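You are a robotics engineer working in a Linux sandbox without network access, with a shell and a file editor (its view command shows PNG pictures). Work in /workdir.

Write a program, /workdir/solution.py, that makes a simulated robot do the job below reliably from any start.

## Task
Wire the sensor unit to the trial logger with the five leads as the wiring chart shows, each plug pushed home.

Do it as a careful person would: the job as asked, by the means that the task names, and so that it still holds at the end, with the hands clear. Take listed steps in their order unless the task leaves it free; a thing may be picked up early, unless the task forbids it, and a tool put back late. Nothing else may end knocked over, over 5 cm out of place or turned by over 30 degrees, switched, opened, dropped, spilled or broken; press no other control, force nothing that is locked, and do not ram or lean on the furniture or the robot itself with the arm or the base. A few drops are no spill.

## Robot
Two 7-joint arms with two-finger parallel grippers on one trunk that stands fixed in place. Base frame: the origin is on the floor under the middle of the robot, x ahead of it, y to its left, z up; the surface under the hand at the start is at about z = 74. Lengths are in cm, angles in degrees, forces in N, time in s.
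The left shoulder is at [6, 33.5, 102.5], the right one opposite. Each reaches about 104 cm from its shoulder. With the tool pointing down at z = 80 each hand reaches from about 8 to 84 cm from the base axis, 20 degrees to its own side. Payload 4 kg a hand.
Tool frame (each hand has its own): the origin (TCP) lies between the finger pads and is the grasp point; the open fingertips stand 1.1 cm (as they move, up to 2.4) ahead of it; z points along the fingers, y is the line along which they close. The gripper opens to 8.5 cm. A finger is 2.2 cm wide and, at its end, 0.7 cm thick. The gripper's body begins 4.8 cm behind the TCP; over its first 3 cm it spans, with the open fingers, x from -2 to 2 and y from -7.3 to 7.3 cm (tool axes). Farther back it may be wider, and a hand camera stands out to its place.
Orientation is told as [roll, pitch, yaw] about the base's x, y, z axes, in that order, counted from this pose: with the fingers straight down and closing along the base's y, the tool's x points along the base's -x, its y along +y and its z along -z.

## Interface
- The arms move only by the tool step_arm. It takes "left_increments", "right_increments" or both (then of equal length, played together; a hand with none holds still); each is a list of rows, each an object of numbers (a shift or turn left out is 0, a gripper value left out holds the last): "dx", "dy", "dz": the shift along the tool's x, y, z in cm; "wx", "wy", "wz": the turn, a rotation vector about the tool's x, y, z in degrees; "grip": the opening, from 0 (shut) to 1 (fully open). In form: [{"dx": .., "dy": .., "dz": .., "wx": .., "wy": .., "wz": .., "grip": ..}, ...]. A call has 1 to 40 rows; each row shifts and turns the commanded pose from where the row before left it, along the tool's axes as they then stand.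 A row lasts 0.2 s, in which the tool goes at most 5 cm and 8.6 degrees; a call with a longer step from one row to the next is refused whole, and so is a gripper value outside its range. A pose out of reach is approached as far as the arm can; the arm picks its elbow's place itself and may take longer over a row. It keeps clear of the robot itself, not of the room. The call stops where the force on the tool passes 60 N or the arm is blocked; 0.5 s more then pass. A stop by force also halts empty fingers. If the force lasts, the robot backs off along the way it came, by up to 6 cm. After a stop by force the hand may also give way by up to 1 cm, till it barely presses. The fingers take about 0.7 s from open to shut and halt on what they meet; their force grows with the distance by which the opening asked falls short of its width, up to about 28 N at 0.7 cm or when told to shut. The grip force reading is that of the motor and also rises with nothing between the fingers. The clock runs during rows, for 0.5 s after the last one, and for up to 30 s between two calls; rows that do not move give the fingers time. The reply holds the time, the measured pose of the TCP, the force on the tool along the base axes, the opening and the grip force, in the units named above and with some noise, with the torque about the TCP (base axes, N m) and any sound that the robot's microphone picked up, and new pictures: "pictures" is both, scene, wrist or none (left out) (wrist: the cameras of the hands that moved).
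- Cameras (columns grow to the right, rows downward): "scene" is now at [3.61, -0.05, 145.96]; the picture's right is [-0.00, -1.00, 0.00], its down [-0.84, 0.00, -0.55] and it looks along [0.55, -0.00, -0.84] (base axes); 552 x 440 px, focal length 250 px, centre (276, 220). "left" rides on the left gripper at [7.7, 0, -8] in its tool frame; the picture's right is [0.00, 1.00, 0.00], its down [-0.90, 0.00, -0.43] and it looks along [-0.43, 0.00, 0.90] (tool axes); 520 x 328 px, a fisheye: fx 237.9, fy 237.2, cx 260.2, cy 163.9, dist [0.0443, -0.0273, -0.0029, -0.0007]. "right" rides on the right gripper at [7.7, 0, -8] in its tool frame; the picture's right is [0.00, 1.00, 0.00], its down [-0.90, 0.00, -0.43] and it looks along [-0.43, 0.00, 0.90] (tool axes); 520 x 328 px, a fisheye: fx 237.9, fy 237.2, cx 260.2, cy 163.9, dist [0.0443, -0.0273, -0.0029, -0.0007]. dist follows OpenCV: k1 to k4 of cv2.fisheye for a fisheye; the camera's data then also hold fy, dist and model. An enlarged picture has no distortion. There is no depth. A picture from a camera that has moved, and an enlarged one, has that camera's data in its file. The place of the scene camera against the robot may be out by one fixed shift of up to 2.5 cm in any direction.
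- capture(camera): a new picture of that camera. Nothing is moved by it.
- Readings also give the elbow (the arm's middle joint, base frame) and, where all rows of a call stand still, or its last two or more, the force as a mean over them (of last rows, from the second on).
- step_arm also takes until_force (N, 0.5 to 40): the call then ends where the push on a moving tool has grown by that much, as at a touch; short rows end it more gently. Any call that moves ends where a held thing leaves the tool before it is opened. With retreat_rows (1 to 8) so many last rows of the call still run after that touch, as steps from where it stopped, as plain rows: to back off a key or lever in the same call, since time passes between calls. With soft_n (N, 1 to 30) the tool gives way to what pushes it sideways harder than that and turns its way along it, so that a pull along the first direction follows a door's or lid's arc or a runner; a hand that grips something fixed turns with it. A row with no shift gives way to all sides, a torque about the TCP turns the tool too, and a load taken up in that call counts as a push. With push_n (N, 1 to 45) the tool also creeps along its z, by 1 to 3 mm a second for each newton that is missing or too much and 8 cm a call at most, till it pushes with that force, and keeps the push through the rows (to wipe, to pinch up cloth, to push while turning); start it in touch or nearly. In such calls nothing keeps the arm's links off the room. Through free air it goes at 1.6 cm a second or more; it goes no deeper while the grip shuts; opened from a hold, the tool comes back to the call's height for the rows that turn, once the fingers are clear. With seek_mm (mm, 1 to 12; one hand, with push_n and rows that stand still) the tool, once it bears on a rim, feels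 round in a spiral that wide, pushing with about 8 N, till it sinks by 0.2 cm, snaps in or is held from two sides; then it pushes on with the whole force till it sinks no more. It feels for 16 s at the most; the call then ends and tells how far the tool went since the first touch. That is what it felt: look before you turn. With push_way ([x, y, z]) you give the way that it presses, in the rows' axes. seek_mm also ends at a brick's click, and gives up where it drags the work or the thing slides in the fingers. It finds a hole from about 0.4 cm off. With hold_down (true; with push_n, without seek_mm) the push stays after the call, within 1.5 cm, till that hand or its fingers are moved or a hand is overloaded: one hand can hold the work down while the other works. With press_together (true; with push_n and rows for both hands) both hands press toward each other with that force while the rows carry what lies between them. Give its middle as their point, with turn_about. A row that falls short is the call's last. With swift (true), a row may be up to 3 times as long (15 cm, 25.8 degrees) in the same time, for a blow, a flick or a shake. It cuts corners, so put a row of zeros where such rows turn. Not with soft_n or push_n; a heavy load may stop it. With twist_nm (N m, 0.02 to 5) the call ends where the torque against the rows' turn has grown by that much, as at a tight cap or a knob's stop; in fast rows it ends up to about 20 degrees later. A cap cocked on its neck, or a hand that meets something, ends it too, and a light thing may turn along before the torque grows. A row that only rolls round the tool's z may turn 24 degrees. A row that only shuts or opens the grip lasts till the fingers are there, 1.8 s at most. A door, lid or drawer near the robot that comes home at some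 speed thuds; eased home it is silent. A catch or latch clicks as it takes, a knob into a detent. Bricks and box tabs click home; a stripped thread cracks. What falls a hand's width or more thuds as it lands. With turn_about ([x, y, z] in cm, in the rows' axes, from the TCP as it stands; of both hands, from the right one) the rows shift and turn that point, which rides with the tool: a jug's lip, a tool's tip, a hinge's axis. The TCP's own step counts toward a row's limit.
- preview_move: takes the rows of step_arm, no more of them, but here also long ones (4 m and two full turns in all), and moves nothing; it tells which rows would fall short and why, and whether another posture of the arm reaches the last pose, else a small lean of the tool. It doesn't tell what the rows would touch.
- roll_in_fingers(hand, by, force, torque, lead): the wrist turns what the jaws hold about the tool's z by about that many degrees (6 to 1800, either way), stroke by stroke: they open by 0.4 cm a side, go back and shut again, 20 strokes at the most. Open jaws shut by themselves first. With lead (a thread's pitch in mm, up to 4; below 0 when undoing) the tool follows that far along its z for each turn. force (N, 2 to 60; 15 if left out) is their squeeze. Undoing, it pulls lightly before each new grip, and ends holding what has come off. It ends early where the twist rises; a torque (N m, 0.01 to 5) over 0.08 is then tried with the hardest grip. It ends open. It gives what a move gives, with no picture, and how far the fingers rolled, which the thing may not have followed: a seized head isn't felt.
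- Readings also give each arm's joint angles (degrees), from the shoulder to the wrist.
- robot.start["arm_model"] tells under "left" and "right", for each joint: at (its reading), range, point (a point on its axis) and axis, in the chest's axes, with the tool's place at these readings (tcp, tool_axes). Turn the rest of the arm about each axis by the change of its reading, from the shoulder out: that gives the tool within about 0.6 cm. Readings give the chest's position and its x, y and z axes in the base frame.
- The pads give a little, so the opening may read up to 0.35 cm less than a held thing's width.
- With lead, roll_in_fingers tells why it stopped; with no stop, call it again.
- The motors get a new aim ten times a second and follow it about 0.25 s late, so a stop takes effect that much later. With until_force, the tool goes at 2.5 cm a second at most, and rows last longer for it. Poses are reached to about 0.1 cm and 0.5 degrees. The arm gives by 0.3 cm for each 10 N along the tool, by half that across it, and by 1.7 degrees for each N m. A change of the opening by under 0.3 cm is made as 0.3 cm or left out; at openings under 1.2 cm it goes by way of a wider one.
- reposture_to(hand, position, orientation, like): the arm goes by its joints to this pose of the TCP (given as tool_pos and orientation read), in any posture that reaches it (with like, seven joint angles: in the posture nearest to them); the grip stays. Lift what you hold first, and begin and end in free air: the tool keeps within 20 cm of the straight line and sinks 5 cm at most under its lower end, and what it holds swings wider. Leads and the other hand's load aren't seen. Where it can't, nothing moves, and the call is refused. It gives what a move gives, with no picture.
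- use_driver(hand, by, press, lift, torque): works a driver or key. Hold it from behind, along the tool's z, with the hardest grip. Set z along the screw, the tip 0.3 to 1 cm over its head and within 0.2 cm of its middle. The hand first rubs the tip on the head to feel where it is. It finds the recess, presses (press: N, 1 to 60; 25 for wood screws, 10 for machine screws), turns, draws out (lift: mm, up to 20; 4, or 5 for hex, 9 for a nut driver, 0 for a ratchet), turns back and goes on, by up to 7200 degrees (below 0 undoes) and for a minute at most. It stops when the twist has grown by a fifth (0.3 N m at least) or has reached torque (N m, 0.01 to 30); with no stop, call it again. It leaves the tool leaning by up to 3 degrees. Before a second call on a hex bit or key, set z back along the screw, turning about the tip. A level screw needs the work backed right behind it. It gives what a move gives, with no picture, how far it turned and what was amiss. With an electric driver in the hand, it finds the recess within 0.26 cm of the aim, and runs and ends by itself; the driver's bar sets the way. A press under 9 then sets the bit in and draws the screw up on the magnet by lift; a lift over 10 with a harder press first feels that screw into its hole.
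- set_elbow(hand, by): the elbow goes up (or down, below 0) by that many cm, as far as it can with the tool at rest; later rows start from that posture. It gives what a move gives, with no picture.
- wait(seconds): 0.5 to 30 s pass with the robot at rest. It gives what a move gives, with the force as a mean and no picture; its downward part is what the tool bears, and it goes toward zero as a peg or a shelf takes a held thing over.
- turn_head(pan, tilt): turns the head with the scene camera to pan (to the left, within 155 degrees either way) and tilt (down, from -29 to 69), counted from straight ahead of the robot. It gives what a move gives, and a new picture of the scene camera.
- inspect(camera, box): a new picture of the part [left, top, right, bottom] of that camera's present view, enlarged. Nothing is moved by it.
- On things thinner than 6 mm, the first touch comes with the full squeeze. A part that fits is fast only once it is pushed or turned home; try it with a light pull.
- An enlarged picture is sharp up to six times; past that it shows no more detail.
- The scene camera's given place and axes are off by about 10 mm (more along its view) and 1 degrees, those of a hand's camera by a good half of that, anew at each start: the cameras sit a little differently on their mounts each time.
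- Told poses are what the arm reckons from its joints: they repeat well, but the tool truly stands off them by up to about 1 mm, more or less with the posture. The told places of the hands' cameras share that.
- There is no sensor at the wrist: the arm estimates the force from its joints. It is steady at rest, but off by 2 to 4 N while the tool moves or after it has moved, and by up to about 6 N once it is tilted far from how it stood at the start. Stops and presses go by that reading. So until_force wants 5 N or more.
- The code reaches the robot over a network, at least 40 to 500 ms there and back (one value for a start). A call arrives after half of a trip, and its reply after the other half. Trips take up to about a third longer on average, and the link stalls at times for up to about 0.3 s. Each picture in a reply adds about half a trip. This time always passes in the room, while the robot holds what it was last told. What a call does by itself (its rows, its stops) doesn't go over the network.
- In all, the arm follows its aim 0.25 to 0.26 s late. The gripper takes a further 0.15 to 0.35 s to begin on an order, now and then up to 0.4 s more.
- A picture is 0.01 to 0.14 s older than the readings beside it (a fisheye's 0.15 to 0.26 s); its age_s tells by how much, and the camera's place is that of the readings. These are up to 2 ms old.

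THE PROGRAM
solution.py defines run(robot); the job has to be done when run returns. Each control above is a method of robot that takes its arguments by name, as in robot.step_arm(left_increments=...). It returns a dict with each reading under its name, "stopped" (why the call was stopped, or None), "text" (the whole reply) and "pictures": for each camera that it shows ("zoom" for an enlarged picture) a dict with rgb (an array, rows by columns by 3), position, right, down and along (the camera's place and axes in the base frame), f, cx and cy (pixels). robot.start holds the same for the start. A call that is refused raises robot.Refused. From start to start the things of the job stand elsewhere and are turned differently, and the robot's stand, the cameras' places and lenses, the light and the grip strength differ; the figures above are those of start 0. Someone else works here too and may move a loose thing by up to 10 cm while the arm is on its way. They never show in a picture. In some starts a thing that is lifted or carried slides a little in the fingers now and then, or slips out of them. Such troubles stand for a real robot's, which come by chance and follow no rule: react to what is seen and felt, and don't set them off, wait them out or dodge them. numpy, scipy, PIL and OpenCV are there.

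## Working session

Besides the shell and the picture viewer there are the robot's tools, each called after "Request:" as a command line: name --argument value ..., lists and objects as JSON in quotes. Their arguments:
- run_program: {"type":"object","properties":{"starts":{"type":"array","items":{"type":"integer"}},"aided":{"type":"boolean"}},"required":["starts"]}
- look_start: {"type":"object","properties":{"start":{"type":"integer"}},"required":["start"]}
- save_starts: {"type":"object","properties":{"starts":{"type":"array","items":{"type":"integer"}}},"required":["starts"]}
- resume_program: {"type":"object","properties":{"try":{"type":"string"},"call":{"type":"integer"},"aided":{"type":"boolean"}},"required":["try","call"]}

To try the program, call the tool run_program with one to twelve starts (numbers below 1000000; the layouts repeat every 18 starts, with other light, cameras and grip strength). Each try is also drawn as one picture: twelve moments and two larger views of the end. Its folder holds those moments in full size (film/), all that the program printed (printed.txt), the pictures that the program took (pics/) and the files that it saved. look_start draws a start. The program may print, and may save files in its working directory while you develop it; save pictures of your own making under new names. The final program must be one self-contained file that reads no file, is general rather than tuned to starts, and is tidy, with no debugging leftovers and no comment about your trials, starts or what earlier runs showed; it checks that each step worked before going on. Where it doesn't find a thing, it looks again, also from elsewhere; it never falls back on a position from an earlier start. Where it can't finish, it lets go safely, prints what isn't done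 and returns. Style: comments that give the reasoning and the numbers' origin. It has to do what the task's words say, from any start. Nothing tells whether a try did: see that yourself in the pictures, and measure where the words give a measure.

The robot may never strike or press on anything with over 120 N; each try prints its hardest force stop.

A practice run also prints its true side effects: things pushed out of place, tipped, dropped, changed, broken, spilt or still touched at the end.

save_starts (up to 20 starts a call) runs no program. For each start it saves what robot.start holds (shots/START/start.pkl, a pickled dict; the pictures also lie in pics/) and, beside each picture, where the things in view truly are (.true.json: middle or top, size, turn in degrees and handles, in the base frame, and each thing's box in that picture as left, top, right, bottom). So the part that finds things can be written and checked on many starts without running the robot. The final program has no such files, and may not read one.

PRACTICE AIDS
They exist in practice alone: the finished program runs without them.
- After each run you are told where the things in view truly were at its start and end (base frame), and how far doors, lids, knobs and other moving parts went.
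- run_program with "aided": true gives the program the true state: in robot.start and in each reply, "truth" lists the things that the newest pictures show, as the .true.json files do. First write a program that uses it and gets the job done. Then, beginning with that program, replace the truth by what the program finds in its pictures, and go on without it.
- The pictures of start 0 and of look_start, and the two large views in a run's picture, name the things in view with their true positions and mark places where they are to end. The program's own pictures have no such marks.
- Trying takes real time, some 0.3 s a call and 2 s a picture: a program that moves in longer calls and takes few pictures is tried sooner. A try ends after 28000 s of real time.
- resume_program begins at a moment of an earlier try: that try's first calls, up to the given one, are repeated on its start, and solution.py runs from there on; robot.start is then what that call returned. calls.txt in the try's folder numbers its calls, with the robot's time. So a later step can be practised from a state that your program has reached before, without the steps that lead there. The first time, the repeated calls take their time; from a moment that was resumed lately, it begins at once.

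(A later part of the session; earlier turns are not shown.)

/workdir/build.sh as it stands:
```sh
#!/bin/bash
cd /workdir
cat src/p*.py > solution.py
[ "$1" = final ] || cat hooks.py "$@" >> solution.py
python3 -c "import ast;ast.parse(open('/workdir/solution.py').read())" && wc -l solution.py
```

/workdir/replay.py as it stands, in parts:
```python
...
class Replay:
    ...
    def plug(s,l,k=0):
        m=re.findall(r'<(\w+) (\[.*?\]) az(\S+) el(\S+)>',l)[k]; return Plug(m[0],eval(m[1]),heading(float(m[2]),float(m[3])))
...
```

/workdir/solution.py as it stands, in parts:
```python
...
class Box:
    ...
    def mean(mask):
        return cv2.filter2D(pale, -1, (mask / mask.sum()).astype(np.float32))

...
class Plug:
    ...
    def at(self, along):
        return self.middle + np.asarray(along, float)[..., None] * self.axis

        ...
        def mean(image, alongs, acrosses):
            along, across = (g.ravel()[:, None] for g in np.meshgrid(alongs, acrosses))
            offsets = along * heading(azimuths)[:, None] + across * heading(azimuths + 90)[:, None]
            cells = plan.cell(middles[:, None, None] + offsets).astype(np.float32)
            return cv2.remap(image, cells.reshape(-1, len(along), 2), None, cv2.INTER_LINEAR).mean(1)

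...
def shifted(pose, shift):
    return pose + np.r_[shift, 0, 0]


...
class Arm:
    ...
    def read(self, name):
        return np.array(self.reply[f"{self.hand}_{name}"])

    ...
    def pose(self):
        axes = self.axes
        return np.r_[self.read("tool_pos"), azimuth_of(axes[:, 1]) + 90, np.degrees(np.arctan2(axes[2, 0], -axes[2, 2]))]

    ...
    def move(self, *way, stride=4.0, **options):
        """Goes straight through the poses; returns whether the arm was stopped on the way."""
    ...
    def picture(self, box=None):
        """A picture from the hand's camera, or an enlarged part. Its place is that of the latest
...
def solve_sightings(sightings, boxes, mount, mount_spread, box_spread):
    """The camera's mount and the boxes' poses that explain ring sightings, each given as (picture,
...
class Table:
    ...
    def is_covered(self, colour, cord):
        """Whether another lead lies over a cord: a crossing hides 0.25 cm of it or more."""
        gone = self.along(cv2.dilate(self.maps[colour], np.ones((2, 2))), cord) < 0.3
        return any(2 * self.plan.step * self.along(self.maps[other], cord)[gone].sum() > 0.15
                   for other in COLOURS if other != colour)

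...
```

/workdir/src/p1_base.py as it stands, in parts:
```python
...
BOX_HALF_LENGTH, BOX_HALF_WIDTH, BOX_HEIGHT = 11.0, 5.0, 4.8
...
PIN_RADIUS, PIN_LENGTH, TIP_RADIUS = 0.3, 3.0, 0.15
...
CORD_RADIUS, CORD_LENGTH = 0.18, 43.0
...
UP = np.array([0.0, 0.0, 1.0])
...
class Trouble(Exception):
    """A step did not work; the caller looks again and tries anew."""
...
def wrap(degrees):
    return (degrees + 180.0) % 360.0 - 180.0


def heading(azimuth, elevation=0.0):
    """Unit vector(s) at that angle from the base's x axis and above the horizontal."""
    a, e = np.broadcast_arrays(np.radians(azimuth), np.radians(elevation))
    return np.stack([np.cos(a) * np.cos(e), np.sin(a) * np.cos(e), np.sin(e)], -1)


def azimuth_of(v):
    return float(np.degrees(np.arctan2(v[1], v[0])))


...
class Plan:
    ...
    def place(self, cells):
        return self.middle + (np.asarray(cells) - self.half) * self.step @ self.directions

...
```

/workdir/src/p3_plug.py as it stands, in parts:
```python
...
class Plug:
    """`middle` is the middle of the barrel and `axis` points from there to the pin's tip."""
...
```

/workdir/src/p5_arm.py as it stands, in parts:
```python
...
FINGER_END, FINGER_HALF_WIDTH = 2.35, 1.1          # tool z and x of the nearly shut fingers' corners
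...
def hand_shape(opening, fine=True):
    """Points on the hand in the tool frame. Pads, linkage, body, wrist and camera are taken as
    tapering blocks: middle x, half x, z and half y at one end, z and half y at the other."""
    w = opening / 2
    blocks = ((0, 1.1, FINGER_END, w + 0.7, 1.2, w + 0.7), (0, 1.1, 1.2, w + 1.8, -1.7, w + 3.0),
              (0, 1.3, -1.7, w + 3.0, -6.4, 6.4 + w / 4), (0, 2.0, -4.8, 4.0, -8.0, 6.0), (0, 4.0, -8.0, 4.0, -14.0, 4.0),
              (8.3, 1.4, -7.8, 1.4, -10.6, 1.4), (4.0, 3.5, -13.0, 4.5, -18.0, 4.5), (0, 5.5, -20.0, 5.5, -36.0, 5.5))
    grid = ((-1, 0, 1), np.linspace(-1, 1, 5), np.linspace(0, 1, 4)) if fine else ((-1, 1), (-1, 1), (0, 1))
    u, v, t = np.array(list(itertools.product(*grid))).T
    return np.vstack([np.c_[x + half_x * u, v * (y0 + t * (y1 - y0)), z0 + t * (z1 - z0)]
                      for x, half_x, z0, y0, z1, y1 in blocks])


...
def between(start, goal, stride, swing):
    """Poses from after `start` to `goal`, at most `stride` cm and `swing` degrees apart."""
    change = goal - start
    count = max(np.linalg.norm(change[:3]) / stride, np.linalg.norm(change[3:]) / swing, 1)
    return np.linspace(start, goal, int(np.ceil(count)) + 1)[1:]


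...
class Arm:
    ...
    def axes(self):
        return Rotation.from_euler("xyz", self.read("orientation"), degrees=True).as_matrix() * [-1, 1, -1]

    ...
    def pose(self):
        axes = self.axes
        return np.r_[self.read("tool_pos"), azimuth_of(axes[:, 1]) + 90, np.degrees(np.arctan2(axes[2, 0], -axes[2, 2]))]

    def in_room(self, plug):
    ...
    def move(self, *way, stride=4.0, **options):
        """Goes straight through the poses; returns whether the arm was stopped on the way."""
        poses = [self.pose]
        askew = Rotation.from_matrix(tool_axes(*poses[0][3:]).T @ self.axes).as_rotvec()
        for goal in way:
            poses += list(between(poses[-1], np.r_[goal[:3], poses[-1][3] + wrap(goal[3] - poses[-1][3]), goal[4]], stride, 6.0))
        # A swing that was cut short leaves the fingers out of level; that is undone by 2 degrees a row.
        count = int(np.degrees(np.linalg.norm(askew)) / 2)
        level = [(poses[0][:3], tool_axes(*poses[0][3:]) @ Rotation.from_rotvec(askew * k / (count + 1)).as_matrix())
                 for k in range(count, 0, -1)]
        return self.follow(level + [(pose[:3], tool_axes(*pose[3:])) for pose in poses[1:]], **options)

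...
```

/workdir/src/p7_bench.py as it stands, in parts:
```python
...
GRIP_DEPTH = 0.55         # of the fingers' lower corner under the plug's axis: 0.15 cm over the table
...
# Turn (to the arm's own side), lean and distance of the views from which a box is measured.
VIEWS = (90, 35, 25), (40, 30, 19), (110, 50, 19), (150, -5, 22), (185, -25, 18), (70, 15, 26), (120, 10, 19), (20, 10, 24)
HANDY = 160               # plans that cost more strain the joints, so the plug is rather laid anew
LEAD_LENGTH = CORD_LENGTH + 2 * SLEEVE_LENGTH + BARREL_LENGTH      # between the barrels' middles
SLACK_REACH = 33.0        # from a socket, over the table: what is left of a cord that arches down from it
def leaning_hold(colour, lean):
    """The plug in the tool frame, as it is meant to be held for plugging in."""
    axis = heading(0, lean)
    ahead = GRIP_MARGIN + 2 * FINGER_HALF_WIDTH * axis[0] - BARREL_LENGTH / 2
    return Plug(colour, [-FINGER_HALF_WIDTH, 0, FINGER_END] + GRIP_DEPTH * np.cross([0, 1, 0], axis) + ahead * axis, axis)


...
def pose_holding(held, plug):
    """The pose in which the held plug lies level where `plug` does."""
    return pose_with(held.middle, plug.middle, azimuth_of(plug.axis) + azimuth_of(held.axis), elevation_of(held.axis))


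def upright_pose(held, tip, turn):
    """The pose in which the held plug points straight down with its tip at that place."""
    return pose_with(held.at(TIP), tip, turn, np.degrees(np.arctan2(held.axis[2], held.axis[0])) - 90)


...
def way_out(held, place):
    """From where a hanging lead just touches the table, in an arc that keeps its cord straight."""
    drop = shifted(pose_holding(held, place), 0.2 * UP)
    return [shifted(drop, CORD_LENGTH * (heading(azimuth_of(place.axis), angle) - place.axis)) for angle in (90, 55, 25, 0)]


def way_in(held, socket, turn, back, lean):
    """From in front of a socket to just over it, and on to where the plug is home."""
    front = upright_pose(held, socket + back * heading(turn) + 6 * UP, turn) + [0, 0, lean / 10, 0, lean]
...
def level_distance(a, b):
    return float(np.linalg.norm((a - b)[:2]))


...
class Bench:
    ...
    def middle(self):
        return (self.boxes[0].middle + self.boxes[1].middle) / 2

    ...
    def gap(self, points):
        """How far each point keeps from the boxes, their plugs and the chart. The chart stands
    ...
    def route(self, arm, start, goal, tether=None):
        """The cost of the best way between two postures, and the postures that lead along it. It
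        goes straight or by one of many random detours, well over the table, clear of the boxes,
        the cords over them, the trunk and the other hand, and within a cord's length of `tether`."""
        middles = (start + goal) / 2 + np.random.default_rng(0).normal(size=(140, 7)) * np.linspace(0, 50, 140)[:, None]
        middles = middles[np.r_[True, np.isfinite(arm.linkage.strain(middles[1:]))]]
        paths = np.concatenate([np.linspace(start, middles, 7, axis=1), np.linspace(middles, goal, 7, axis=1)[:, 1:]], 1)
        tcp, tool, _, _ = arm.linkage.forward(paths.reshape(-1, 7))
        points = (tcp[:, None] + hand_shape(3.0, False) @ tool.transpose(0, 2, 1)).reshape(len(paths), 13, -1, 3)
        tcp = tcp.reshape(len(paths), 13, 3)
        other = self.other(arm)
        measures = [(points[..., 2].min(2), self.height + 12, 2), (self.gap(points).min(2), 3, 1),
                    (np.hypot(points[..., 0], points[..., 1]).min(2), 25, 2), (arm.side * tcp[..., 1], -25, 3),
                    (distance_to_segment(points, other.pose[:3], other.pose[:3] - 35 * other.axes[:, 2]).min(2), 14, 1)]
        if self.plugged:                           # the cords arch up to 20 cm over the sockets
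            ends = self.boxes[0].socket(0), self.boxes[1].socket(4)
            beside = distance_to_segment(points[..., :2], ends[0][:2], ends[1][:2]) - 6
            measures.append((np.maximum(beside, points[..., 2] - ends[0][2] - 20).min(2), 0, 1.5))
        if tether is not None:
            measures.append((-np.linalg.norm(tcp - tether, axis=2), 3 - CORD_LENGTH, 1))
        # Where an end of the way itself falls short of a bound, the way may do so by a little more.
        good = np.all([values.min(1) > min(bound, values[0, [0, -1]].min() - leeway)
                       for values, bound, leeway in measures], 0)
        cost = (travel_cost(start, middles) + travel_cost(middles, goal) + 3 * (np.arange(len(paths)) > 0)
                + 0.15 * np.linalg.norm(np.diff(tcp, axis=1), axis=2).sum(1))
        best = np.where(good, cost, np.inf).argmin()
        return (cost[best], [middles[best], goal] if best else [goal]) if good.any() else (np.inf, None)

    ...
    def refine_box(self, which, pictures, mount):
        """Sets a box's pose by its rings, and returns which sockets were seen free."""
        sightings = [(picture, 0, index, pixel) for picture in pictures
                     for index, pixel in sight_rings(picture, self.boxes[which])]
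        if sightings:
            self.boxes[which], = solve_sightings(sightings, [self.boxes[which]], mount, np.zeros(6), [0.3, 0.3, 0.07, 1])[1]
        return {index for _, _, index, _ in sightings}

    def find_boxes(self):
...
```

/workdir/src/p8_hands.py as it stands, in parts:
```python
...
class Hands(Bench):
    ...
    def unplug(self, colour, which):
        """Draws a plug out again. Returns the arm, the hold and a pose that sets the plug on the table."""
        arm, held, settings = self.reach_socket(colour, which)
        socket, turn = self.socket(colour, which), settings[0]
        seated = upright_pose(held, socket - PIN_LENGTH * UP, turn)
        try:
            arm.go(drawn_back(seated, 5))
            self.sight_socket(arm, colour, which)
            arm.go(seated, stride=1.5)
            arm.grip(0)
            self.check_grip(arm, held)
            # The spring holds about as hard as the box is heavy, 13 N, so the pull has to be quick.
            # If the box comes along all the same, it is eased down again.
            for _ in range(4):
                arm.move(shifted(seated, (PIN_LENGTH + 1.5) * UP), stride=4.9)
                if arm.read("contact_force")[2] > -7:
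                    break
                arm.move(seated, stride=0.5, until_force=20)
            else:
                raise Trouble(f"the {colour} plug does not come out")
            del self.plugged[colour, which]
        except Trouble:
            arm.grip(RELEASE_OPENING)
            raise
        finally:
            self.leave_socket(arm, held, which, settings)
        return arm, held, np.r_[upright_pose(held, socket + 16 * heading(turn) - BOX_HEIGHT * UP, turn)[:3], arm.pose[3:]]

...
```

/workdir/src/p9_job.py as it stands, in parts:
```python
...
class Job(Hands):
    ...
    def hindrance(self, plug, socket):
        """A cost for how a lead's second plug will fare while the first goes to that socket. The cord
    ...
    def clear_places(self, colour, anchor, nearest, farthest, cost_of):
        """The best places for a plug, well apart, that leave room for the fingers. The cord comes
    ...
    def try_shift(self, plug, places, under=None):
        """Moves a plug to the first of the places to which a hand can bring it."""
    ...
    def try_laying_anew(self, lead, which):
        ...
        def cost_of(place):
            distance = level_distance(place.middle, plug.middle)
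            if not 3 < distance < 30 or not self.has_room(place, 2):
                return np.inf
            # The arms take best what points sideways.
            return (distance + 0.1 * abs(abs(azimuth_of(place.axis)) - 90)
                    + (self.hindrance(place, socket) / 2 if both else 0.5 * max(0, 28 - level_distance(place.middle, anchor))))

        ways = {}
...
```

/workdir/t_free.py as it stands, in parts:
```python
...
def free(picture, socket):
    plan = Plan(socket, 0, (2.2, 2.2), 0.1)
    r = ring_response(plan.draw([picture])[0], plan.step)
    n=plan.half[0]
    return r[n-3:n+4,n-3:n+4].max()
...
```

```bash
cd /workdir && for x in 13:1303 13:1374; do s=${x%:*}; n=${x#*:}; sed -n "$((n+1)),$((n+4))p" runs/029_start$s/log.txt | cut -c1-250; done; n=$(grep -n "could not be laid" runs/029_start1/log.txt | head -1 | cut -d: -f1); sed -n "$((n-9)),$((n-1))p" runs/029_start1/log.txt | cut -c1-200; python3 summ.py 029_start11 | cut -c1-900;  python3 summ.py 029_start2 | cut -c1-1200
```

```text
>> lay_out [right <green [-1.3, 0.0, 2.05] az0.0 el0.0> [<green [37.83, -15.95, 74.7] az-90.0 el0.0> <green [37.83, 36.05, 74.7] az90.0 el0.0> <green [39.33, -15.95, 74.7] az-90.0 el0.0> <green [39.33, 36.05, 74.7] az90.0 el0.0> <green [40.83, -15.95
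   #533 step t1013.0 r [52.56,-4.15,118.45] o-0.3,54.6 F[-1.6,0.0,-2.0] w1.4/44.1 q[27,41,-24,23,-163,-118,18] right hand out of reach, approached as far as the arm can: row 12 (row 12: joint 6 at its end (1 is at the shoulder); short by 0.7 cm and 0
        true [66.4, 19.8, 80.5] tilt 65
        true [52.7, -4.0, 116.4] tilt 90
>> lay_out [right <green [-0.6, 0.0, 2.45] az90.0 el0.0> [<green [37.83, -15.95, 74.7] az-90.0 el0.0> <green [37.83, 36.05, 74.7] az90.0 el0.0> <green [39.33, -15.95, 74.7] az-90.0 el0.0> <green [39.33, 36.05, 74.7] az90.0 el0.0> <green [40.83, -15.9
   #563 step t1095.6 r [52.8,-3.5,117.99] o0.3,143.1 F[-1.8,-0.5,-0.2] w3.19/43.3 q[31,41,-6,21,-175,-118,110] right hand out of reach, approached as far as the arm can: row 12 (row 12: joint 5, 6 at its end (1 is at the shoulder); short by 1.0 cm an
        true [62.4, 19.7, 79.6] tilt 82
        true [51.6, -3.9, 115.3] tilt 91
   #703 step t1397.0 r [45.27,4.73,123.42] o-19.6,-5.0 F[2.9,-1.3,-3.8] w1.4/25.8 q[34,36,-62,37,-123,-113,-67] [S:ose now lies on the row's line, as far along as the tool got] | stopped in row 10 (ri
        true [45.4, 4.8, 120.2] tilt 34
        true [57.8, -8.6, 80.4] tilt 1
   #704 step t1412.7 r [39.05,12.84,90.45] o-20.6,-5.1 F[2.0,-1.2,2.5] w1.4/25.2 q[36,49,-55,84,-117,-74,-108] 
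        true [39.3, 12.9, 87.2] tilt 33
        true [57.8, -8.6, 80.4] tilt 1
   #705 step t1418.2 r [39.05,12.91,80.45] o-20.1,-4.5 F[1.2,-1.0,2.5] w1.4/25.5 q[37,57,-51,89,-109,-66,-117] 
        true [39.2, 13.0, 77.2] tilt 34
        true [57.8, -8.6, 80.4] tilt 1
029_start11 t=1095 white0R50c128@72 white1L50c103@155 yellow0L60c103@261 heard: thud@284 [enter_socket the yellow plug is not in the fingers@290] green0R40c117@306 green1L40c119@387 yellow0L60c103@492 yellow1L50c99@566 heard: thud@607 [enter_socket the yellow plug is not in the fingers@617] SHIFT-yellow@644 [take the fingers came down on something@664] red1R50c77@688 red0R50c116@764 SHIFT-yellow@871 [take the fingers came down on something@891] LOOK_CLOSER@915 LAY_OUT@964 REF@971 REF@972 REF@976 blue1R50c72@1004 blue0R50c118@1079 [measure_hold the blue plug is not in the fingers@1138] LAY_DOWN@1144 [plug_in the blue plug is not in the fingers@1153] REF@1163 SHIFT-yellow@1179 SHIFT-yellow@1231 yellow1L40c118@1284 SHIFT-blue@1407 blue0L50c154@1450 r0.25 REVISIT@1540 r0.26 

029_start2 t=1521 yellow0L60c87@73 SHIFT-yellow@151 yellow1L40c111@198 white1R50c63@305 heard: thud@330 [enter_socket the white plug is not in the fingers@337] red1R50c86@355 nosnap r0.23 RAKE@413 red0R50c116@456 SHIFT-green@561 green1R50c70@591 SHIFT-green@667 SHIFT-green@710 green0R50c115@753 [measure_hold the green plug is not in the fingers@808] [plug_in the green plug is not in the fingers@814] LOOK_CLOSER@836 UNPLUG@871 [unplug the green plug does not come out@927] LOOK_CLOSER@944 SHIFT-white@983 TIP_BOX@1001 SHIFT-green@1063 SHIFT-green@1115 green0R50c99@1158 SHIFT-blue@1262 SHIFT-blue@1293 blue0L60c93@1322 blue1L40c104@1395 LOOK_CLOSER@1497 LAY_OUT@1549 LOOK_CLOSER@1577 SHIFT-white@1608 TIP_BOX@1626 [tip_box the box did not tip@1651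] LOOK_CLOSER@1679 LAY_OUT@1723 REF@1730 REF@1731 REF@1735 white1R50c70@1759 heard: thud@1782 [enter_socket the white plug is not in the fingers@1788] white0R50c104@1801 white1R50c97@1874 r0.71 REVISIT@1982 r0.67 RAKE@2004 nosnap 
```

```bash
cd /workdir && cat > ed.py <<'E'
def sub(path, old, new):
    s=open(path).read(); assert s.count(old)==1,(path,old,s.count(old)); open(path,'w').write(s.replace(old,new))
E
python3 - <<'E'
from ed import sub
sub('src/p8_hands.py','''            # If the box comes along all the same, it is eased down again.
            for _ in range(4):
                arm.move(shifted(seated, (PIN_LENGTH + 1.5) * UP), stride=4.9)
                if arm.read("contact_force")[2] > -7:
                    break
                arm.move(seated, stride=0.5, until_force=20)
            else:
                raise Trouble(f"the {colour} plug does not come out")
''','''            # If the box comes along all the same, it is eased down; the plug may yet pop out meanwhile.
            out = shifted(seated, (PIN_LENGTH + 1.5) * UP)
            arm.move(out, stride=4.9)
            if arm.read("contact_force")[2] < -7:
                arm.move(seated, stride=0.5, until_force=20)
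                if "pop" not in arm.reply["text"]:
                    raise Trouble(f"the {colour} plug does not come out")
                arm.move(out)
''')
sub('src/p7_bench.py','''    """From where a hanging lead just touches the table, in an arc that keeps its cord straight."""
    drop = shifted(pose_holding(held, place), 0.2 * UP)
    return [shifted(drop, CORD_LENGTH * (heading(azimuth_of(place.axis), angle) - place.axis)) for angle in (90, 55, 25, 0)]
''','''    """From where a hanging lead just touches the table, in an arc that keeps its cord straight.
    High up the hand leans by 50 degrees, as the wrist does not bend far enough to point down."""
    drop = shifted(pose_holding(held, place), 0.2 * UP)
    lean = np.copysign(50, held.axis[0]) - drop[4]
    return [drop + np.r_[CORD_LENGTH * (way - place.axis), 0, lean * way[2]]
            for way in heading(azimuth_of(place.axis), [90, 55, 25, 0])]
''')
E
./build.sh final; awk 'length>120' solution.py | wc -l; awk 'length>120{print FILENAME":"FNR": "length}' src/p*.py | tr '\n' ' '; cat src/p1_base.py | sed -n 75,222p
```

```text
1882 solution.py
17
src/p5_arm.py:38: 122 src/p5_arm.py:143: 121 src/p5_arm.py:174: 129 src/p7_bench.py:16: 123 src/p7_bench.py:26: 122 src/p7_bench.py:159: 121 src/p7_bench.py:210: 124 src/p7_bench.py:261: 124 src/p8_hands.py:75: 123 src/p8_hands.py:94: 125 src/p8_hands.py:248: 122 src/p8_hands.py:313: 122 src/p9_job.py:89: 127 src/p9_job.py:98: 127 src/p9_job.py:114: 130 src/p9_job.py:153: 121 src/p9_job.py:267: 129         self.fisheye = data.get("dist")
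        self.told = np.asarray(data["position"], float), unit([data["right"], data["down"], data["along"]])
        self.position, self.axes = self.corrected(mount)

    def corrected(self, mount):
        position, axes = self.told
        return position + mount[:3] @ axes, Rotation.from_rotvec(mount[3:], degrees=True).as_matrix() @ axes

    def remounted(self, mount):
        other = copy.copy(self)
        other.position, other.axes = self.corrected(mount)
        return other

    def project(self, points):
        c = (np.asarray(points) - self.position) @ self.axes.T
        if self.fisheye is None:
            return self.centre + self.focal * c[..., :2] / np.maximum(c[..., 2:], 1e-3)
        r = np.maximum(np.linalg.norm(c[..., :2], axis=-1, keepdims=True), 1e-9)
        t = np.minimum(np.arctan2(r, c[..., 2:]), 1.4)
        bent = t * (1 + sum(k * t ** (2 * i + 2) for i, k in enumerate(self.fisheye)))
        return self.centre + self.focal * c[..., :2] * bent / r

    def rays(self, pixels):
        """Directions through the pixels of an enlarged picture."""
        return unit((pixels - self.centre) / self.focal @ self.axes[:2] + self.axes[2])

    def inside(self, pixels, margin=1.0):
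        size = np.array(self.rgb.shape[1::-1])
        return np.all((pixels >= margin) & (pixels <= size - 1 - margin), -1)

    def sample(self, pixels, image=None):
        """Colours at an array of pixels of shape (rows, columns, 2)."""
        return cv2.remap(self.rgb if image is None else image, pixels.astype(np.float32), None,
                         cv2.INTER_LINEAR, borderMode=cv2.BORDER_REPLICATE)


class Plan:
    """A level grid at some height, on which pictures are redrawn true to scale. Its columns
    run along `yaw` and its rows a quarter turn to the right of that, as seen from above."""

    def __init__(self, middle, yaw, half_size, step):
        self.step, self.yaw = step, yaw
        self.directions = np.array([heading(yaw), heading(yaw - 90)])
        self.half = np.round(np.array(half_size) / step).astype(int)
        self.middle = np.array(middle, float)
        columns, rows = (np.arange(-n, n + 1) for n in self.half)
        self.points = self.place(np.stack(np.meshgrid(columns, rows), -1) + self.half)

    def place(self, cells):
        return self.middle + (np.asarray(cells) - self.half) * self.step @ self.directions

    def cell(self, points):
        return (np.asarray(points) - self.middle) @ self.directions.T / self.step + self.half

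    def draw(self, pictures):
        """The colours on the grid, and where any of the pictures shows it."""
        rgb = np.zeros(self.points.shape, np.float32)
        seen = np.zeros(self.points.shape[:2], bool)
        for picture in pictures:
            pixels = picture.project(self.points)
            new = picture.inside(pixels) & ~seen
            rgb[new] = picture.sample(pixels)[new]
            seen |= new
        return rgb, seen


def blur(image, sigma):
    return cv2.GaussianBlur(image, (0, 0), sigma)


def peak_offset(before, at, after):
    """Where the top of a parabola through three samples lies, from the middle one."""
    return np.clip(0.5 * (before - after) / np.minimum(before - 2 * at + after, -1e-9), -0.5, 0.5)


def evolve(merit, spread, members=240, generations=45):
    """The best parameters within about `spread` of zero, by differential evolution."""
    random = np.random.default_rng(0)
    flock = random.normal(size=(members, len(spread))) * spread * np.linspace(0, 1.3, members)[:, None] ** 0.5
    scores = merit(flock)
    for _ in range(generations):
        a, b, c = flock[random.integers(members, size=(3, members))]
        leaders = flock[np.argsort(-scores)[random.integers(members // 4, size=members)]]
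        trials = np.where(random.random(flock.shape) < 0.6, (a + leaders) / 2 + 0.6 * (b - c), flock)
        new = merit(trials)
        flock[new > scores] = trials[new > scores]
        scores = np.maximum(scores, new)
    return flock[scores.argmax()]


def edge_strength(picture, pixels, normals, reach, paler):
    """How sharply the colour changes along each normal, up to `reach` pixels either way."""
    line = pixels[:, None] + np.arange(-reach - 1, reach + 2)[:, None] * normals[:, None]
    beside = (normals[:, ::-1] * [1, -1])[:, None]
    profile = sum(picture.sample(line + k * beside) for k in (-1.5, -0.5, 0.5, 1.5)) / 4   # quiets the grain
    change = (profile[:, :-2] - profile[:, 2:]) / np.sqrt(profile[:, 1:-1].mean(2, keepdims=True) + 20)
    strength = np.maximum(change[..., 1:].mean(2) * 1.7, 0) if paler else np.linalg.norm(change, axis=2)
    return cv2.GaussianBlur(strength.astype(np.float32), (5, 1), 0.9) * picture.inside(line[:, 1:-1])


def fit_outline(pictures, outline, spread, paler=False):
    """Fits a model's outline to the edges in the pictures.

    outline(parameters, eye) gives points on the outline and its direction at each; `paler`
    says that its left side is the paler one. The parameters lie within about `spread` of zero.
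    Returns them and, for each picture, which of the outline's points lie on an edge.
    """
    spread = np.asarray(spread, float)
    x = np.zeros(len(spread))                      # in units of the spread
    for width in (1.0, 0.4, 0.12):
        views, slopes = [], []
        for picture in pictures:
            points, directions = outline(x * spread, picture.position)
            pixels = picture.project(points)
            normals = unit(picture.project(points + 0.01 * directions) - pixels)[:, ::-1] * [-1, 1]
            views.append((picture, pixels, normals))
            # How far each point moves across its edge as each parameter changes.
            moved = [picture.project(outline((x + d) * spread, picture.position)[0]) for d in 1e-3 * np.eye(len(x))]
            slopes.append(np.stack([((m - pixels) * normals).sum(1) / 1e-3 for m in moved], 1))
        slope = np.vstack(slopes)
        reach = int(np.clip(2.5 * width * np.linalg.norm(slope, axis=1).max(), 6, 90))
        strength = np.vstack([edge_strength(*view, reach, paler) for view in views])
        rows = np.arange(len(strength))
        # Strong edges count little more than weak ones, or print behind would outweigh the outline.
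        edges = np.zeros_like(strength)
        inner = strength[:, 1:-1]
        edges[:, 1:-1] = np.tanh(inner / 2) * ((inner >= strength[:, :-2]) & (inner > strength[:, 2:]) & (inner > 0.4))
        tolerance = max(1.2, reach / 22)
        offsets = np.arange(2 * reach + 1)
        nearness = np.exp(-0.5 * ((offsets[:, None] - offsets) / tolerance) ** 2)
        merit = (edges[:, :, None] * nearness).max(1)

        def score(steps):
            at = np.clip(np.round(steps @ slope.T).astype(int) + reach, 0, 2 * reach)
            return merit[rows, at].sum(1) - 0.5 * ((x + steps) ** 2).sum(1)

        step = evolve(score, np.full(len(x), width))
        # Polish: least squares on the nearest edges, with those that do not fit weighted down.
        for tolerance in (2.5, 2.0, 1.5, 1.5):
            expected = slope @ step + reach
            nearest = (np.exp(-0.5 * ((offsets - expected[:, None]) / tolerance) ** 2) * edges).argmax(1)
            nearest = np.clip(nearest, 1, 2 * reach - 1)
            error = nearest + peak_offset(*(strength[rows, nearest + k] for k in (-1, 0, 1))) - expected
            weight = edges[rows, nearest] * np.maximum(0, 1 - (error / (2 * tolerance)) ** 2) ** 2
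            normal = slope.T @ (slope * weight[:, None]) + np.eye(len(x))
            step = step + np.linalg.solve(normal, slope.T @ (weight * error) - x - step)
        x = x + step
    return x * spread, (weight > 0.1).reshape(len(pictures), -1)
```

```bash
cd /workdir && cat src/p2_box.py src/p4_chart.py
```

```text
# ---------------------------------------------------------------------------
# The two boxes
# ---------------------------------------------------------------------------
PRINT_STEP = 0.15        # cm a cell; the lettering's strokes are about this wide


class Box:
    """`middle` is the middle socket's mouth; `yaw` points along the row of sockets, to the
    right as one reads the labels. The labels are on the side that faces the robot."""

    def __init__(self, middle, yaw, print_=None):
        self.middle, self.yaw, self.print = np.array(middle, float), float(yaw), print_

    def moved(self, middle, yaw):
        return Box(middle, yaw, self.print)

    def learn_print(self, pictures):
        self.print = print_of(*self.top_plan(PRINT_STEP, -0.4).draw(pictures), PRINT_STEP)

    def point(self, right, back=0.0, up=0.0):
        right, back, up = (np.asarray(v, float)[..., None] for v in (right, back, up))
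        return self.middle + right * heading(self.yaw) + back * heading(self.yaw + 90) + up * UP

    def local(self, points):
        return (points - self.middle) @ np.array([heading(self.yaw), heading(self.yaw + 90), UP]).T

    def socket(self, index):
        return self.point((np.asarray(index) - 2) * PITCH)

    def corners(self, margin=0.0):
        signs = np.array(list(itertools.product((-1, 1), (-1, 1), (0, -1))))
        return self.point(*(signs * [BOX_HALF_LENGTH + margin, BOX_HALF_WIDTH + margin, BOX_HEIGHT]).T)

    def distance(self, points):
        """From the box's surface; below zero inside it."""
        d = (np.abs(self.local(points) + [0, 0, BOX_HEIGHT / 2])
             - [BOX_HALF_LENGTH, BOX_HALF_WIDTH, BOX_HEIGHT / 2])
        return np.linalg.norm(np.maximum(d, 0), axis=-1) + np.minimum(d.max(-1), 0)

    def top_plan(self, step, margin=0.0):
        return Plan(self.middle, self.yaw, (BOX_HALF_LENGTH + margin, BOX_HALF_WIDTH + margin), step)


def paleness(rgb):
    """High on the white rings and print, low on both the red and the dark top."""
    return rgb[..., 1:].min(-1)


def ring_response(rgb, step):
    """How much each cell of a plan looks like a socket: a pale ring, dark inside and all round."""
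    pale = np.log(paleness(rgb) + 15)
    n = int(1.6 / step)
    x, y = np.meshgrid(*[np.arange(-n, n + 1) * step] * 2)
    r, quarter = np.hypot(x, y), (np.arctan2(y, x) + np.pi / 4) // (np.pi / 2) % 4

    def mean(mask):
        return cv2.filter2D(pale, -1, (mask / mask.sum()).astype(np.float32))

    ring = (r > HOLE_RADIUS + 0.1) & (r < RING_RADIUS - 0.1)
    around = (r > RING_RADIUS + 0.15) & (r < 1.6)
    rims = np.min([mean(ring & (quarter == k)) - mean(around & (quarter == k)) for k in range(4)], 0)
    return np.maximum(np.minimum(rims, 2 * (mean(ring) - mean(r < HOLE_RADIUS - 0.1))), 0)


def is_free(picture, socket):
    """A free socket responds with 0.45 or more, one with a plug in it with under 0.25."""
    plan = Plan(socket, 0, (2.2, 2.2), 0.1)
    response = ring_response(plan.draw([picture])[0], plan.step)
    return response[np.linalg.norm(plan.points - socket, axis=2) < 0.4].max() > 0.4


def find_rows(picture, plan):
    """The two best rows of five free sockets on a plan, as (score, box, whether it is red)."""
    rgb, seen = plan.draw([picture])
    response = cv2.dilate(ring_response(rgb, plan.step) * seen, np.ones((3, 3), np.uint8))
    best, best_yaw = np.zeros_like(response), np.zeros_like(response)
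    for yaw in np.arange(-150.0, -29.0, 1.5):       # the labels face the robot, within 60 degrees
        stride = plan.directions @ heading(yaw) * PITCH / plan.step
        five = [cv2.warpAffine(response, np.c_[np.eye(2), k * stride], response.shape[::-1]) for k in range(-2, 3)]
        total = 0.5 * (np.mean(five, 0) + np.min(five, 0))
        best_yaw[total > best] = yaw
        best = np.maximum(best, total)
    best, rows = blur(best, 1.0), []
    for _ in range(2):
        row, column = np.unravel_index(best.argmax(), best.shape)
        box = Box(plan.place((column, row)), float(best_yaw[row, column]))
        top = box.distance(plan.points) < 0.1
        red, green, _ = np.median(rgb[top], 0)
        rows.append((float(best[row, column]), box, bool(red > 1.6 * green)))
        best[box.distance(plan.points) < 4] = 0
    return rows


def sight_rings(picture, box):
    """The pixel of each free socket's middle, for a box that is known to about 0.2 cm in
    this picture. Gives (socket index, pixel) pairs."""
    sightings = []
    for index in range(5):
        near = box.socket(index)
        if not picture.inside(picture.project(near + RING_RADIUS * heading([0, 90, 180, 270])), 4).all():
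            continue

        def ring(x, _):
            angles = np.arange(0, 360, 12)
            return near + [x[0], x[1], 0] + (RING_RADIUS + x[2]) * heading(angles), heading(angles + 90)

        x, found = fit_outline([picture], ring, [0.25, 0.25, 0.06], paler=True)
        if found.mean() > 0.75:
            sightings.append((index, picture.project(near + [x[0], x[1], 0])))
    return sightings


def print_of(rgb, seen, step):
    """The rings and lettering on a plan, without the shading."""
    pale = np.log(paleness(rgb) + 15)
    return (blur(pale, 0.15 / step) - blur(pale, 0.9 / step)) * cv2.erode(seen.astype(np.float32), np.ones((7, 7)))


def track_box(pictures, box, shift, turn):
    """Where the box's top matches its remembered print best, within `shift` cm and `turn` degrees
    of where it was. The print still shows when plugs fill the sockets. Gives (box, match)."""
    step = PRINT_STEP
    plan = box.top_plan(step, shift + BOX_HALF_LENGTH * np.sin(np.radians(turn)) + 0.5)
    image = print_of(*plan.draw(pictures), step)
    angles = np.arange(-turn, turn + 0.1, 1.5)
    turns = [cv2.getRotationMatrix2D(tuple(map(float, plan.half)), -angle, 1) for angle in angles]
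    # A fine chequer is laid over the picture, or a blank patch would match anything.
    chequer = np.float32(np.indices(image.shape).sum(0) % 2 - 0.5) * 0.4 * box.print.std()
    match = np.array([cv2.matchTemplate(cv2.warpAffine(image, m, image.shape[::-1]) + chequer, box.print,
                                        cv2.TM_CCOEFF_NORMED) for m in turns])
    inner = match[1:-1, 1:-1, 1:-1]
    best = np.array(np.unravel_index(inner.argmax(), inner.shape)) + 1
    offset = [peak_offset(*(match[tuple(best + k * d)] for k in (-1, 0, 1))) for d in np.eye(3, dtype=int)]
    cell = (best + offset)[:0:-1] + np.array(box.print.shape[::-1]) // 2
    middle = plan.place(cv2.invertAffineTransform(turns[best[0]]) @ [*cell, 1])
    return box.moved(middle, box.yaw + angles[best[0]] + 1.5 * offset[0]), float(inner.max())


def follow_box(pictures, box):
    """Finds the box again. Someone may have moved it by 10 cm, but as plugs and cords hide more
    and more of its print, another place has to match clearly better than the old one."""
    near, match = track_box(pictures, box, 1.5, 4.5)
    far, far_match = track_box(pictures, box, 13, 36)
    return track_box(pictures, far, 1, 4.5) if far_match > match + 0.1 else (near, match)


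# ---------------------------------------------------------------------------
# The wiring chart. Each row has a sensor label, a swatch in the lead's colour and a logger label.
# The words are set in the same type as on the boxes, so they are matched as shapes.
# ---------------------------------------------------------------------------
def find_swatches(picture, table, boxes):
    """The corners (top left, top right, bottom right, bottom left) of the four coloured swatches."""
    maps = colour_maps(picture.rgb, table)
    allowed = np.ones(picture.rgb.shape[:2], np.uint8)
    for box in boxes:
        cv2.fillConvexPoly(allowed, cv2.convexHull(picture.project(box.corners(0.5)).astype(np.int32)), 0)
    pixels_per_cm = picture.focal[0] / np.linalg.norm(boxes[0].middle - picture.position)
    bridge = np.ones((3, 2 * int(5 * pixels_per_cm) + 1), np.uint8)     # across the word on a swatch
    colours, patches = COLOURS[:4], []
    for colour in colours:
        mask = cv2.morphologyEx((maps[colour] > 0.6) * allowed, cv2.MORPH_CLOSE, bridge)
        quads = []
        for contour in cv2.findContours(mask, cv2.RETR_EXTERNAL, cv2.CHAIN_APPROX_NONE)[0]:
            points = contour[:, 0].astype(float)
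            quad = points[(points @ np.array([[-1, -1], [1, -1], [1, 1], [-1, 1]]).T).argmax(0)]
            if cv2.contourArea(contour) > max(15 * pixels_per_cm ** 2, 0.6 * cv2.contourArea(np.float32(quad))):
                quads.append(quad)
        patches.append(quads)
    # The swatches stand in one column; other coloured things in the room do not.
    columns = sorted(itertools.product(*patches), key=lambda quads: np.std(quads, 0).sum())
    if not columns:
        raise Trouble("the chart's swatches are not in view")
    return dict(zip(colours, columns[0]))


def word_shape(ink):
    """The word in a strip (ink high), cut to its size and scaled to a common one; None if blank."""
    paper, full = np.percentile(ink, [40, 98])
    ink = np.clip((ink - paper) / max(full - paper, 1e-3), 0, 1).astype(np.float32)
    _, _, stats, _ = cv2.connectedComponentsWithStats((ink > 0.5).astype(np.uint8))
    height = len(ink)
    letters = np.array([(x, y, x + w, y + h) for x, y, w, h, _ in stats[1:] if y > 0 and y + h < height < 5 * h])
    if len(letters) == 0:
        return None
    (left, top), (right, bottom) = letters[:, :2].min(0), letters[:, 2:].max(0)
    shape = blur(cv2.resize(ink[top:bottom, left:right], (96, 24), interpolation=cv2.INTER_AREA), 1.6).ravel()
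    return unit(shape - shape.mean())


def read_labels(pictures, box):
    """The shapes of the five words in front of a box's sockets."""
    plans = [Plan(box.point((index - 2) * PITCH, -2.6), box.yaw, (1.95, 1.1), 0.03) for index in range(5)]
    shapes = [word_shape(paleness(plan.draw(pictures)[0])) for plan in plans]
    if any(shape is None for shape in shapes):
        raise Trouble("a socket's label is not legible")
    return np.array(shapes)


def match_words(words, labels):
    """Which label each word is, and the worst of the five likenesses. What all five have in
    common (such as a leading "CH") is taken off first, so that only their differences count."""
    if any(word is None for word in words):
        return None, -1.0
    likeness = unit(words - np.mean(words, 0)) @ unit(labels - labels.mean(0)).T
    rows, order = linear_sum_assignment(-likeness)
    return order, likeness[rows, order].min()


def read_chart(picture, swatches, labels):
    """For each lead's colour, its socket's index on the sensor unit and on the logger."""
    colours = sorted(swatches, key=lambda colour: swatches[colour][:, 1].mean())
    ends = np.array([[(swatches[c][0] + swatches[c][3]) / 2, (swatches[c][1] + swatches[c][2]) / 2] for c in colours])
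    # The white swatch does not stand out from the card: its row is the one left over. The chart
    # is redrawn square for each place that this row might have, and the words decide.
    width, pitch, readings = 240, 80, []
    for white in range(5):
        rows = [row for row in range(5) if row != white]
        square = np.array([[(width, (row + 0.5) * pitch), (2 * width, (row + 0.5) * pitch)] for row in rows])
        homography, _ = cv2.findHomography(ends.reshape(-1, 2), square.reshape(-1, 2))
        ink = -cv2.warpPerspective(picture.rgb, homography, (3 * width, 5 * pitch)).mean(2).reshape(5, pitch, -1)
        strips = (ink[:, :, int(0.22 * width):int(0.98 * width)], ink[:, :, int(2.03 * width):int(2.65 * width)])
        orders, likenesses = zip(*(match_words([word_shape(row) for row in strip], words)
                                   for strip, words in zip(strips, labels)))
        readings.append((min(likenesses), colours[:white] + ["white"] + colours[white:], orders))
    likeness, colours, orders = max(readings, key=lambda reading: reading[0])
    if likeness < 0.5:
        raise Trouble("the chart's words do not match the labels")
    return {colour: (int(orders[0][row]), int(orders[1][row])) for row, colour in enumerate(colours)}
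```

```bash
cd /workdir && head -5 src/p1_base.py; python3 - <<'E'
from ed import sub
sub('src/p5_arm.py','''    blocks = ((0, 1.1, FINGER_END, w + 0.7, 1.2, w + 0.7), (0, 1.1, 1.2, w + 1.8, -1.7, w + 3.0),
              (0, 1.3, -1.7, w + 3.0, -6.4, 6.4 + w / 4), (0, 2.0, -4.8, 4.0, -8.0, 6.0), (0, 4.0, -8.0, 4.0, -14.0, 4.0),
              (8.3, 1.4, -7.8, 1.4, -10.6, 1.4), (4.0, 3.5, -13.0, 4.5, -18.0, 4.5), (0, 5.5, -20.0, 5.5, -36.0, 5.5))
''','''    blocks = ((0, 1.1, FINGER_END, w + 0.7, 1.2, w + 0.7), (0, 1.1, 1.2, w + 1.8, -1.7, w + 3.0),
              (0, 1.3, -1.7, w + 3.0, -6.4, 6.4 + w / 4), (0, 2.0, -4.8, 4.0, -8.0, 6.0),
              (0, 4.0, -8.0, 4.0, -14.0, 4.0), (8.3, 1.4, -7.8, 1.4, -10.6, 1.4),
              (4.0, 3.5, -13.0, 4.5, -18.0, 4.5), (0, 5.5, -20.0, 5.5, -36.0, 5.5))
''')
sub('src/p5_arm.py','''        return np.r_[self.read("tool_pos"), azimuth_of(axes[:, 1]) + 90, np.degrees(np.arctan2(axes[2, 0], -axes[2, 2]))]
''','''        lean = np.degrees(np.arctan2(axes[2, 0], -axes[2, 2]))
        return np.r_[self.read("tool_pos"), azimuth_of(axes[:, 1]) + 90, lean]
''')
sub('src/p5_arm.py','''            poses += list(between(poses[-1], np.r_[goal[:3], poses[-1][3] + wrap(goal[3] - poses[-1][3]), goal[4]], stride, 6.0))
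''','''            turn = poses[-1][3] + wrap(goal[3] - poses[-1][3])
            poses += list(between(poses[-1], np.r_[goal[:3], turn, goal[4]], stride, 6.0))
''')
sub('src/p7_bench.py','''VIEWS = (90, 35, 25), (40, 30, 19), (110, 50, 19), (150, -5, 22), (185, -25, 18), (70, 15, 26), (120, 10, 19), (20, 10, 24)
''','''VIEWS = ((90, 35, 25), (40, 30, 19), (110, 50, 19), (150, -5, 22),
         (185, -25, 18), (70, 15, 26), (120, 10, 19), (20, 10, 24))
''')
sub('src/p7_bench.py','''    return Plug(colour, [-FINGER_HALF_WIDTH, 0, FINGER_END] + GRIP_DEPTH * np.cross([0, 1, 0], axis) + ahead * axis, axis)
''','''    corner = np.array([-FINGER_HALF_WIDTH, 0, FINGER_END])
    return Plug(colour, corner + GRIP_DEPTH * np.cross([0, 1, 0], axis) + ahead * axis, axis)
''')
sub('src/p7_bench.py','''        middles = (start + goal) / 2 + np.random.default_rng(0).normal(size=(140, 7)) * np.linspace(0, 50, 140)[:, None]
''','''        detours = np.random.default_rng(0).normal(size=(140, 7)) * np.linspace(0, 50, 140)[:, None]
        middles = (start + goal) / 2 + detours
''') if False else None
s=open('src/p7_bench.py').read().split('\n')
for i,l in enumerate(s):
    if len(l)>120: print(i+1,l)
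for f in ('src/p8_hands.py','src/p9_job.py'):
  for i,l in enumerate(open(f).read().split('\n')):
    if len(l)>120: print(f,i+1,l)
E
```

```text
import copy
import itertools
from collections import Counter, namedtuple
from contextlib import suppress

161         paths = np.concatenate([np.linspace(start, middles, 7, axis=1), np.linspace(middles, goal, 7, axis=1)[:, 1:]], 1)
212             self.boxes[which], = solve_sightings(sightings, [self.boxes[which]], mount, np.zeros(6), [0.3, 0.3, 0.07, 1])[1]
263         mount, boxes, miss = solve_sightings(sightings, self.boxes, np.zeros(6), [1.5, 1.5, 2, 1, 1, 1], [0.08] * 3 + [0.2])
src/p8_hands.py 75             found += [(c + abs(skew) * (0.5 + hemmed) + lean / 5, posture, settings) for c, posture in zip(cost, postures)]
src/p8_hands.py 94             (fetch_cost, fetch), (carry_cost, carry) = self.route(arm, arm.posture, pick), self.route(arm, pick, put, tether)
src/p8_hands.py 248         return arm, held, np.r_[upright_pose(held, socket + 16 * heading(turn) - BOX_HEIGHT * UP, turn)[:3], arm.pose[3:]]
src/p8_hands.py 313         high = np.r_[self.middle[0] - 12, (arm.pose[1] + self.middle[1]) / 2, self.height + LEAD_LENGTH + 4, arm.pose[3:]]
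src/p9_job.py 89             pivot = min(plug.at(-np.arange(10, SLACK_REACH)), key=lambda point: min(level_distance(point, s) for s in sockets))
src/p9_job.py 98                     + (self.hindrance(place, socket) / 2 if both else 0.5 * max(0, 28 - level_distance(place.middle, anchor))))
src/p9_job.py 114         return self.try_shift(plug, self.clear_places(lead.colour, anchor, LEAD_LENGTH - 2, LEAD_LENGTH + 5, cost_of), lead.under)
src/p9_job.py 153             lateness = 100 + 200 * self.table.is_covered(colour, cord) - self.gap(cord).mean() if under is None else -200
src/p9_job.py 267                 print(f"Not done: the {colour} lead is not {'home in' if (colour, which) in self.plugged else 'in'} the {name}.")
```

```bash
cd /workdir && python3 - <<'E'
from ed import sub
sub('src/p7_bench.py','''        paths = np.concatenate([np.linspace(start, middles, 7, axis=1), np.linspace(middles, goal, 7, axis=1)[:, 1:]], 1)
''','''        paths = np.hstack([np.linspace(start, middles, 7, axis=1), np.linspace(middles, goal, 7, axis=1)[:, 1:]])
''')
sub('src/p7_bench.py','''            self.boxes[which], = solve_sightings(sightings, [self.boxes[which]], mount, np.zeros(6), [0.3, 0.3, 0.07, 1])[1]
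''','''            _, (self.boxes[which],), _ = solve_sightings(
                sightings, [self.boxes[which]], mount, np.zeros(6), [0.3, 0.3, 0.07, 1])
''')
sub('src/p7_bench.py','''        """Sets a box's pose by its rings, and returns which sockets were seen free."""''','''        """Sets a box's pose by the rings of its free sockets."""''')
sub('src/p7_bench.py','''        return {index for _, _, index, _ in sightings}
''','')
sub('src/p7_bench.py','''        mount, boxes, miss = solve_sightings(sightings, self.boxes, np.zeros(6), [1.5, 1.5, 2, 1, 1, 1], [0.08] * 3 + [0.2])
''','''        mount, boxes, miss = solve_sightings(
            sightings, self.boxes, np.zeros(6), [1.5, 1.5, 2, 1, 1, 1], [0.08, 0.08, 0.08, 0.2])
''')
sub('src/p8_hands.py','''            found += [(c + abs(skew) * (0.5 + hemmed) + lean / 5, posture, settings) for c, posture in zip(cost, postures)]
''','''            cost = cost + abs(skew) * (0.5 + hemmed) + lean / 5
            found += zip(cost, postures, itertools.repeat(settings))
''')
sub('src/p8_hands.py','''            (fetch_cost, fetch), (carry_cost, carry) = self.route(arm, arm.posture, pick), self.route(arm, pick, put, tether)
''','''            fetch_cost, fetch = self.route(arm, arm.posture, pick)
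            carry_cost, carry = self.route(arm, pick, put, tether)
''')
sub('src/p8_hands.py','''        return arm, held, np.r_[upright_pose(held, socket + 16 * heading(turn) - BOX_HEIGHT * UP, turn)[:3], arm.pose[3:]]
''','''        on_table = upright_pose(held, socket + 16 * heading(turn) - BOX_HEIGHT * UP, turn)
        return arm, held, np.r_[on_table[:3], arm.pose[3:]]
''')
sub('src/p8_hands.py','''        high = np.r_[self.middle[0] - 12, (arm.pose[1] + self.middle[1]) / 2, self.height + LEAD_LENGTH + 4, arm.pose[3:]]
        arm.move(shifted(arm.pose, 10 * UP), high, until_force=8)      # or as high as the arm reaches
''','''        high = self.middle[0] - 12, (arm.pose[1] + self.middle[1]) / 2, self.height + LEAD_LENGTH + 4
        arm.move(shifted(arm.pose, 10 * UP), np.r_[high, arm.pose[3:]], until_force=8)     # as far as it reaches
''')
sub('src/p9_job.py','''            pivot = min(plug.at(-np.arange(10, SLACK_REACH)), key=lambda point: min(level_distance(point, s) for s in sockets))
''','''            pivot = min(plug.at(-np.arange(10, SLACK_REACH)),
                        key=lambda point: min(level_distance(point, other) for other in sockets))
''')
sub('src/p9_job.py','''            # The arms take best what points sideways.
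            return (distance + 0.1 * abs(abs(azimuth_of(place.axis)) - 90)
                    + (self.hindrance(place, socket) / 2 if both else 0.5 * max(0, 28 - level_distance(place.middle, anchor))))
''','''            # The arms take best what points sideways, and a slack cord would push the plug about.
            askew = abs(abs(azimuth_of(place.axis)) - 90)
            trouble = self.hindrance(place, socket) if both else max(0, 28 - level_distance(place.middle, anchor))
            return distance + askew / 10 + trouble / 2
''')
sub('src/p9_job.py','''        return self.try_shift(plug, self.clear_places(lead.colour, anchor, LEAD_LENGTH - 2, LEAD_LENGTH + 5, cost_of), lead.under)
''','''        places = self.clear_places(lead.colour, anchor, LEAD_LENGTH - 2, LEAD_LENGTH + 5, cost_of)
        return self.try_shift(plug, places, lead.under)
''')
sub('src/p9_job.py','''            lateness = 100 + 200 * self.table.is_covered(colour, cord) - self.gap(cord).mean() if under is None else -200
''','''            lateness = (-200 if under is not None
                        else 100 + 200 * self.table.is_covered(colour, cord) - self.gap(cord).mean())
''')
sub('src/p9_job.py','''                print(f"Not done: the {colour} lead is not {'home in' if (colour, which) in self.plugged else 'in'} the {name}.")
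''','''                state = "home in" if (colour, which) in self.plugged else "in"
                print(f"Not done: the {colour} lead is not {state} the {name}.")
''')
s=open('src/p1_base.py').read()
open('src/p1_base.py','w').write('''"""Wires the sensor unit to the trial logger with five leads, as the wiring chart shows.

1. The head finds the two boxes by their rows of sockets. Each hand then looks at one box from
   several sides, which fixes both the sockets and the cameras' true places: a socket takes a
   pin from only 0.2 cm off, while the cameras' places are told to about 1 cm.
2. The chart is read by matching its words with the labels on the boxes.
3. Plug by plug: a hand takes it off the table, turns it upright, measures how it sits in the
   fingers, feels it into its socket, pushes it home and checks that by sound and by its height.
   A plug that lies awkwardly is first laid anew, and a cord under a box is first freed.
4. After every step, whether it worked or not, the arms clear the view and the head looks anew.
   What is done next follows from that picture. At the end all plugs are measured once more.

Lengths are in cm, angles in degrees and forces in N. Costs have no unit and only rank choices.
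"""
'''+s)
E
./build.sh final; awk 'length>120' solution.py | wc -l; python3 - <<'E'
import ast,re,collections
src=open('/workdir/solution.py').read(); t=ast.parse(src)
names=collections.Counter(re.findall(r'[A-Za-z_]\w*',re.sub(r'#.*','',src)))
defs=set()
for n in ast.walk(t):
    if isinstance(n,(ast.FunctionDef,ast.ClassDef)): defs.add(n.name)
    elif isinstance(n,(ast.Import,ast.ImportFrom)): defs|={a.asname or a.name for a in n.names}
    elif isinstance(n,ast.Attribute) and isinstance(n.ctx,ast.Store): defs.add(n.attr)
for n in t.body:
    if isinstance(n,ast.Assign):
        defs|={x.id for x in ast.walk(n.targets[0]) if isinstance(x,ast.Name)}
print('once:',[d for d in defs if names[d]<2])
for f in ast.walk(t):
    if isinstance(f,ast.FunctionDef):
        st={x.id for x in ast.walk(f) if isinstance(x,ast.Name) and isinstance(x.ctx,ast.Store)}|{a.arg for a in f.args.args}
        ld={x.id for x in ast.walk(f) if isinstance(x,ast.Name) and isinstance(x.ctx,ast.Load)}
        u=st-ld-{'_','self'}
        if u: print(f.name,u)
        if 'first' in st: print('shadows first:',f.name)
E
grep -n "refine_box" solution.py
```

```text
1910 solution.py
0
once: []
shadows first: postures
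shadows first: follow
__init__ {'values'}
shadows first: trace
find_boxes {'red'}
1170:    def refine_box(self, which, pictures, mount):
1188:            self.refine_box(which, [close], self.head.mount)
1302:        self.refine_box(which, [picture], arm.mount)
1416:            self.refine_box(which, [picture, close], arm.mount)
```

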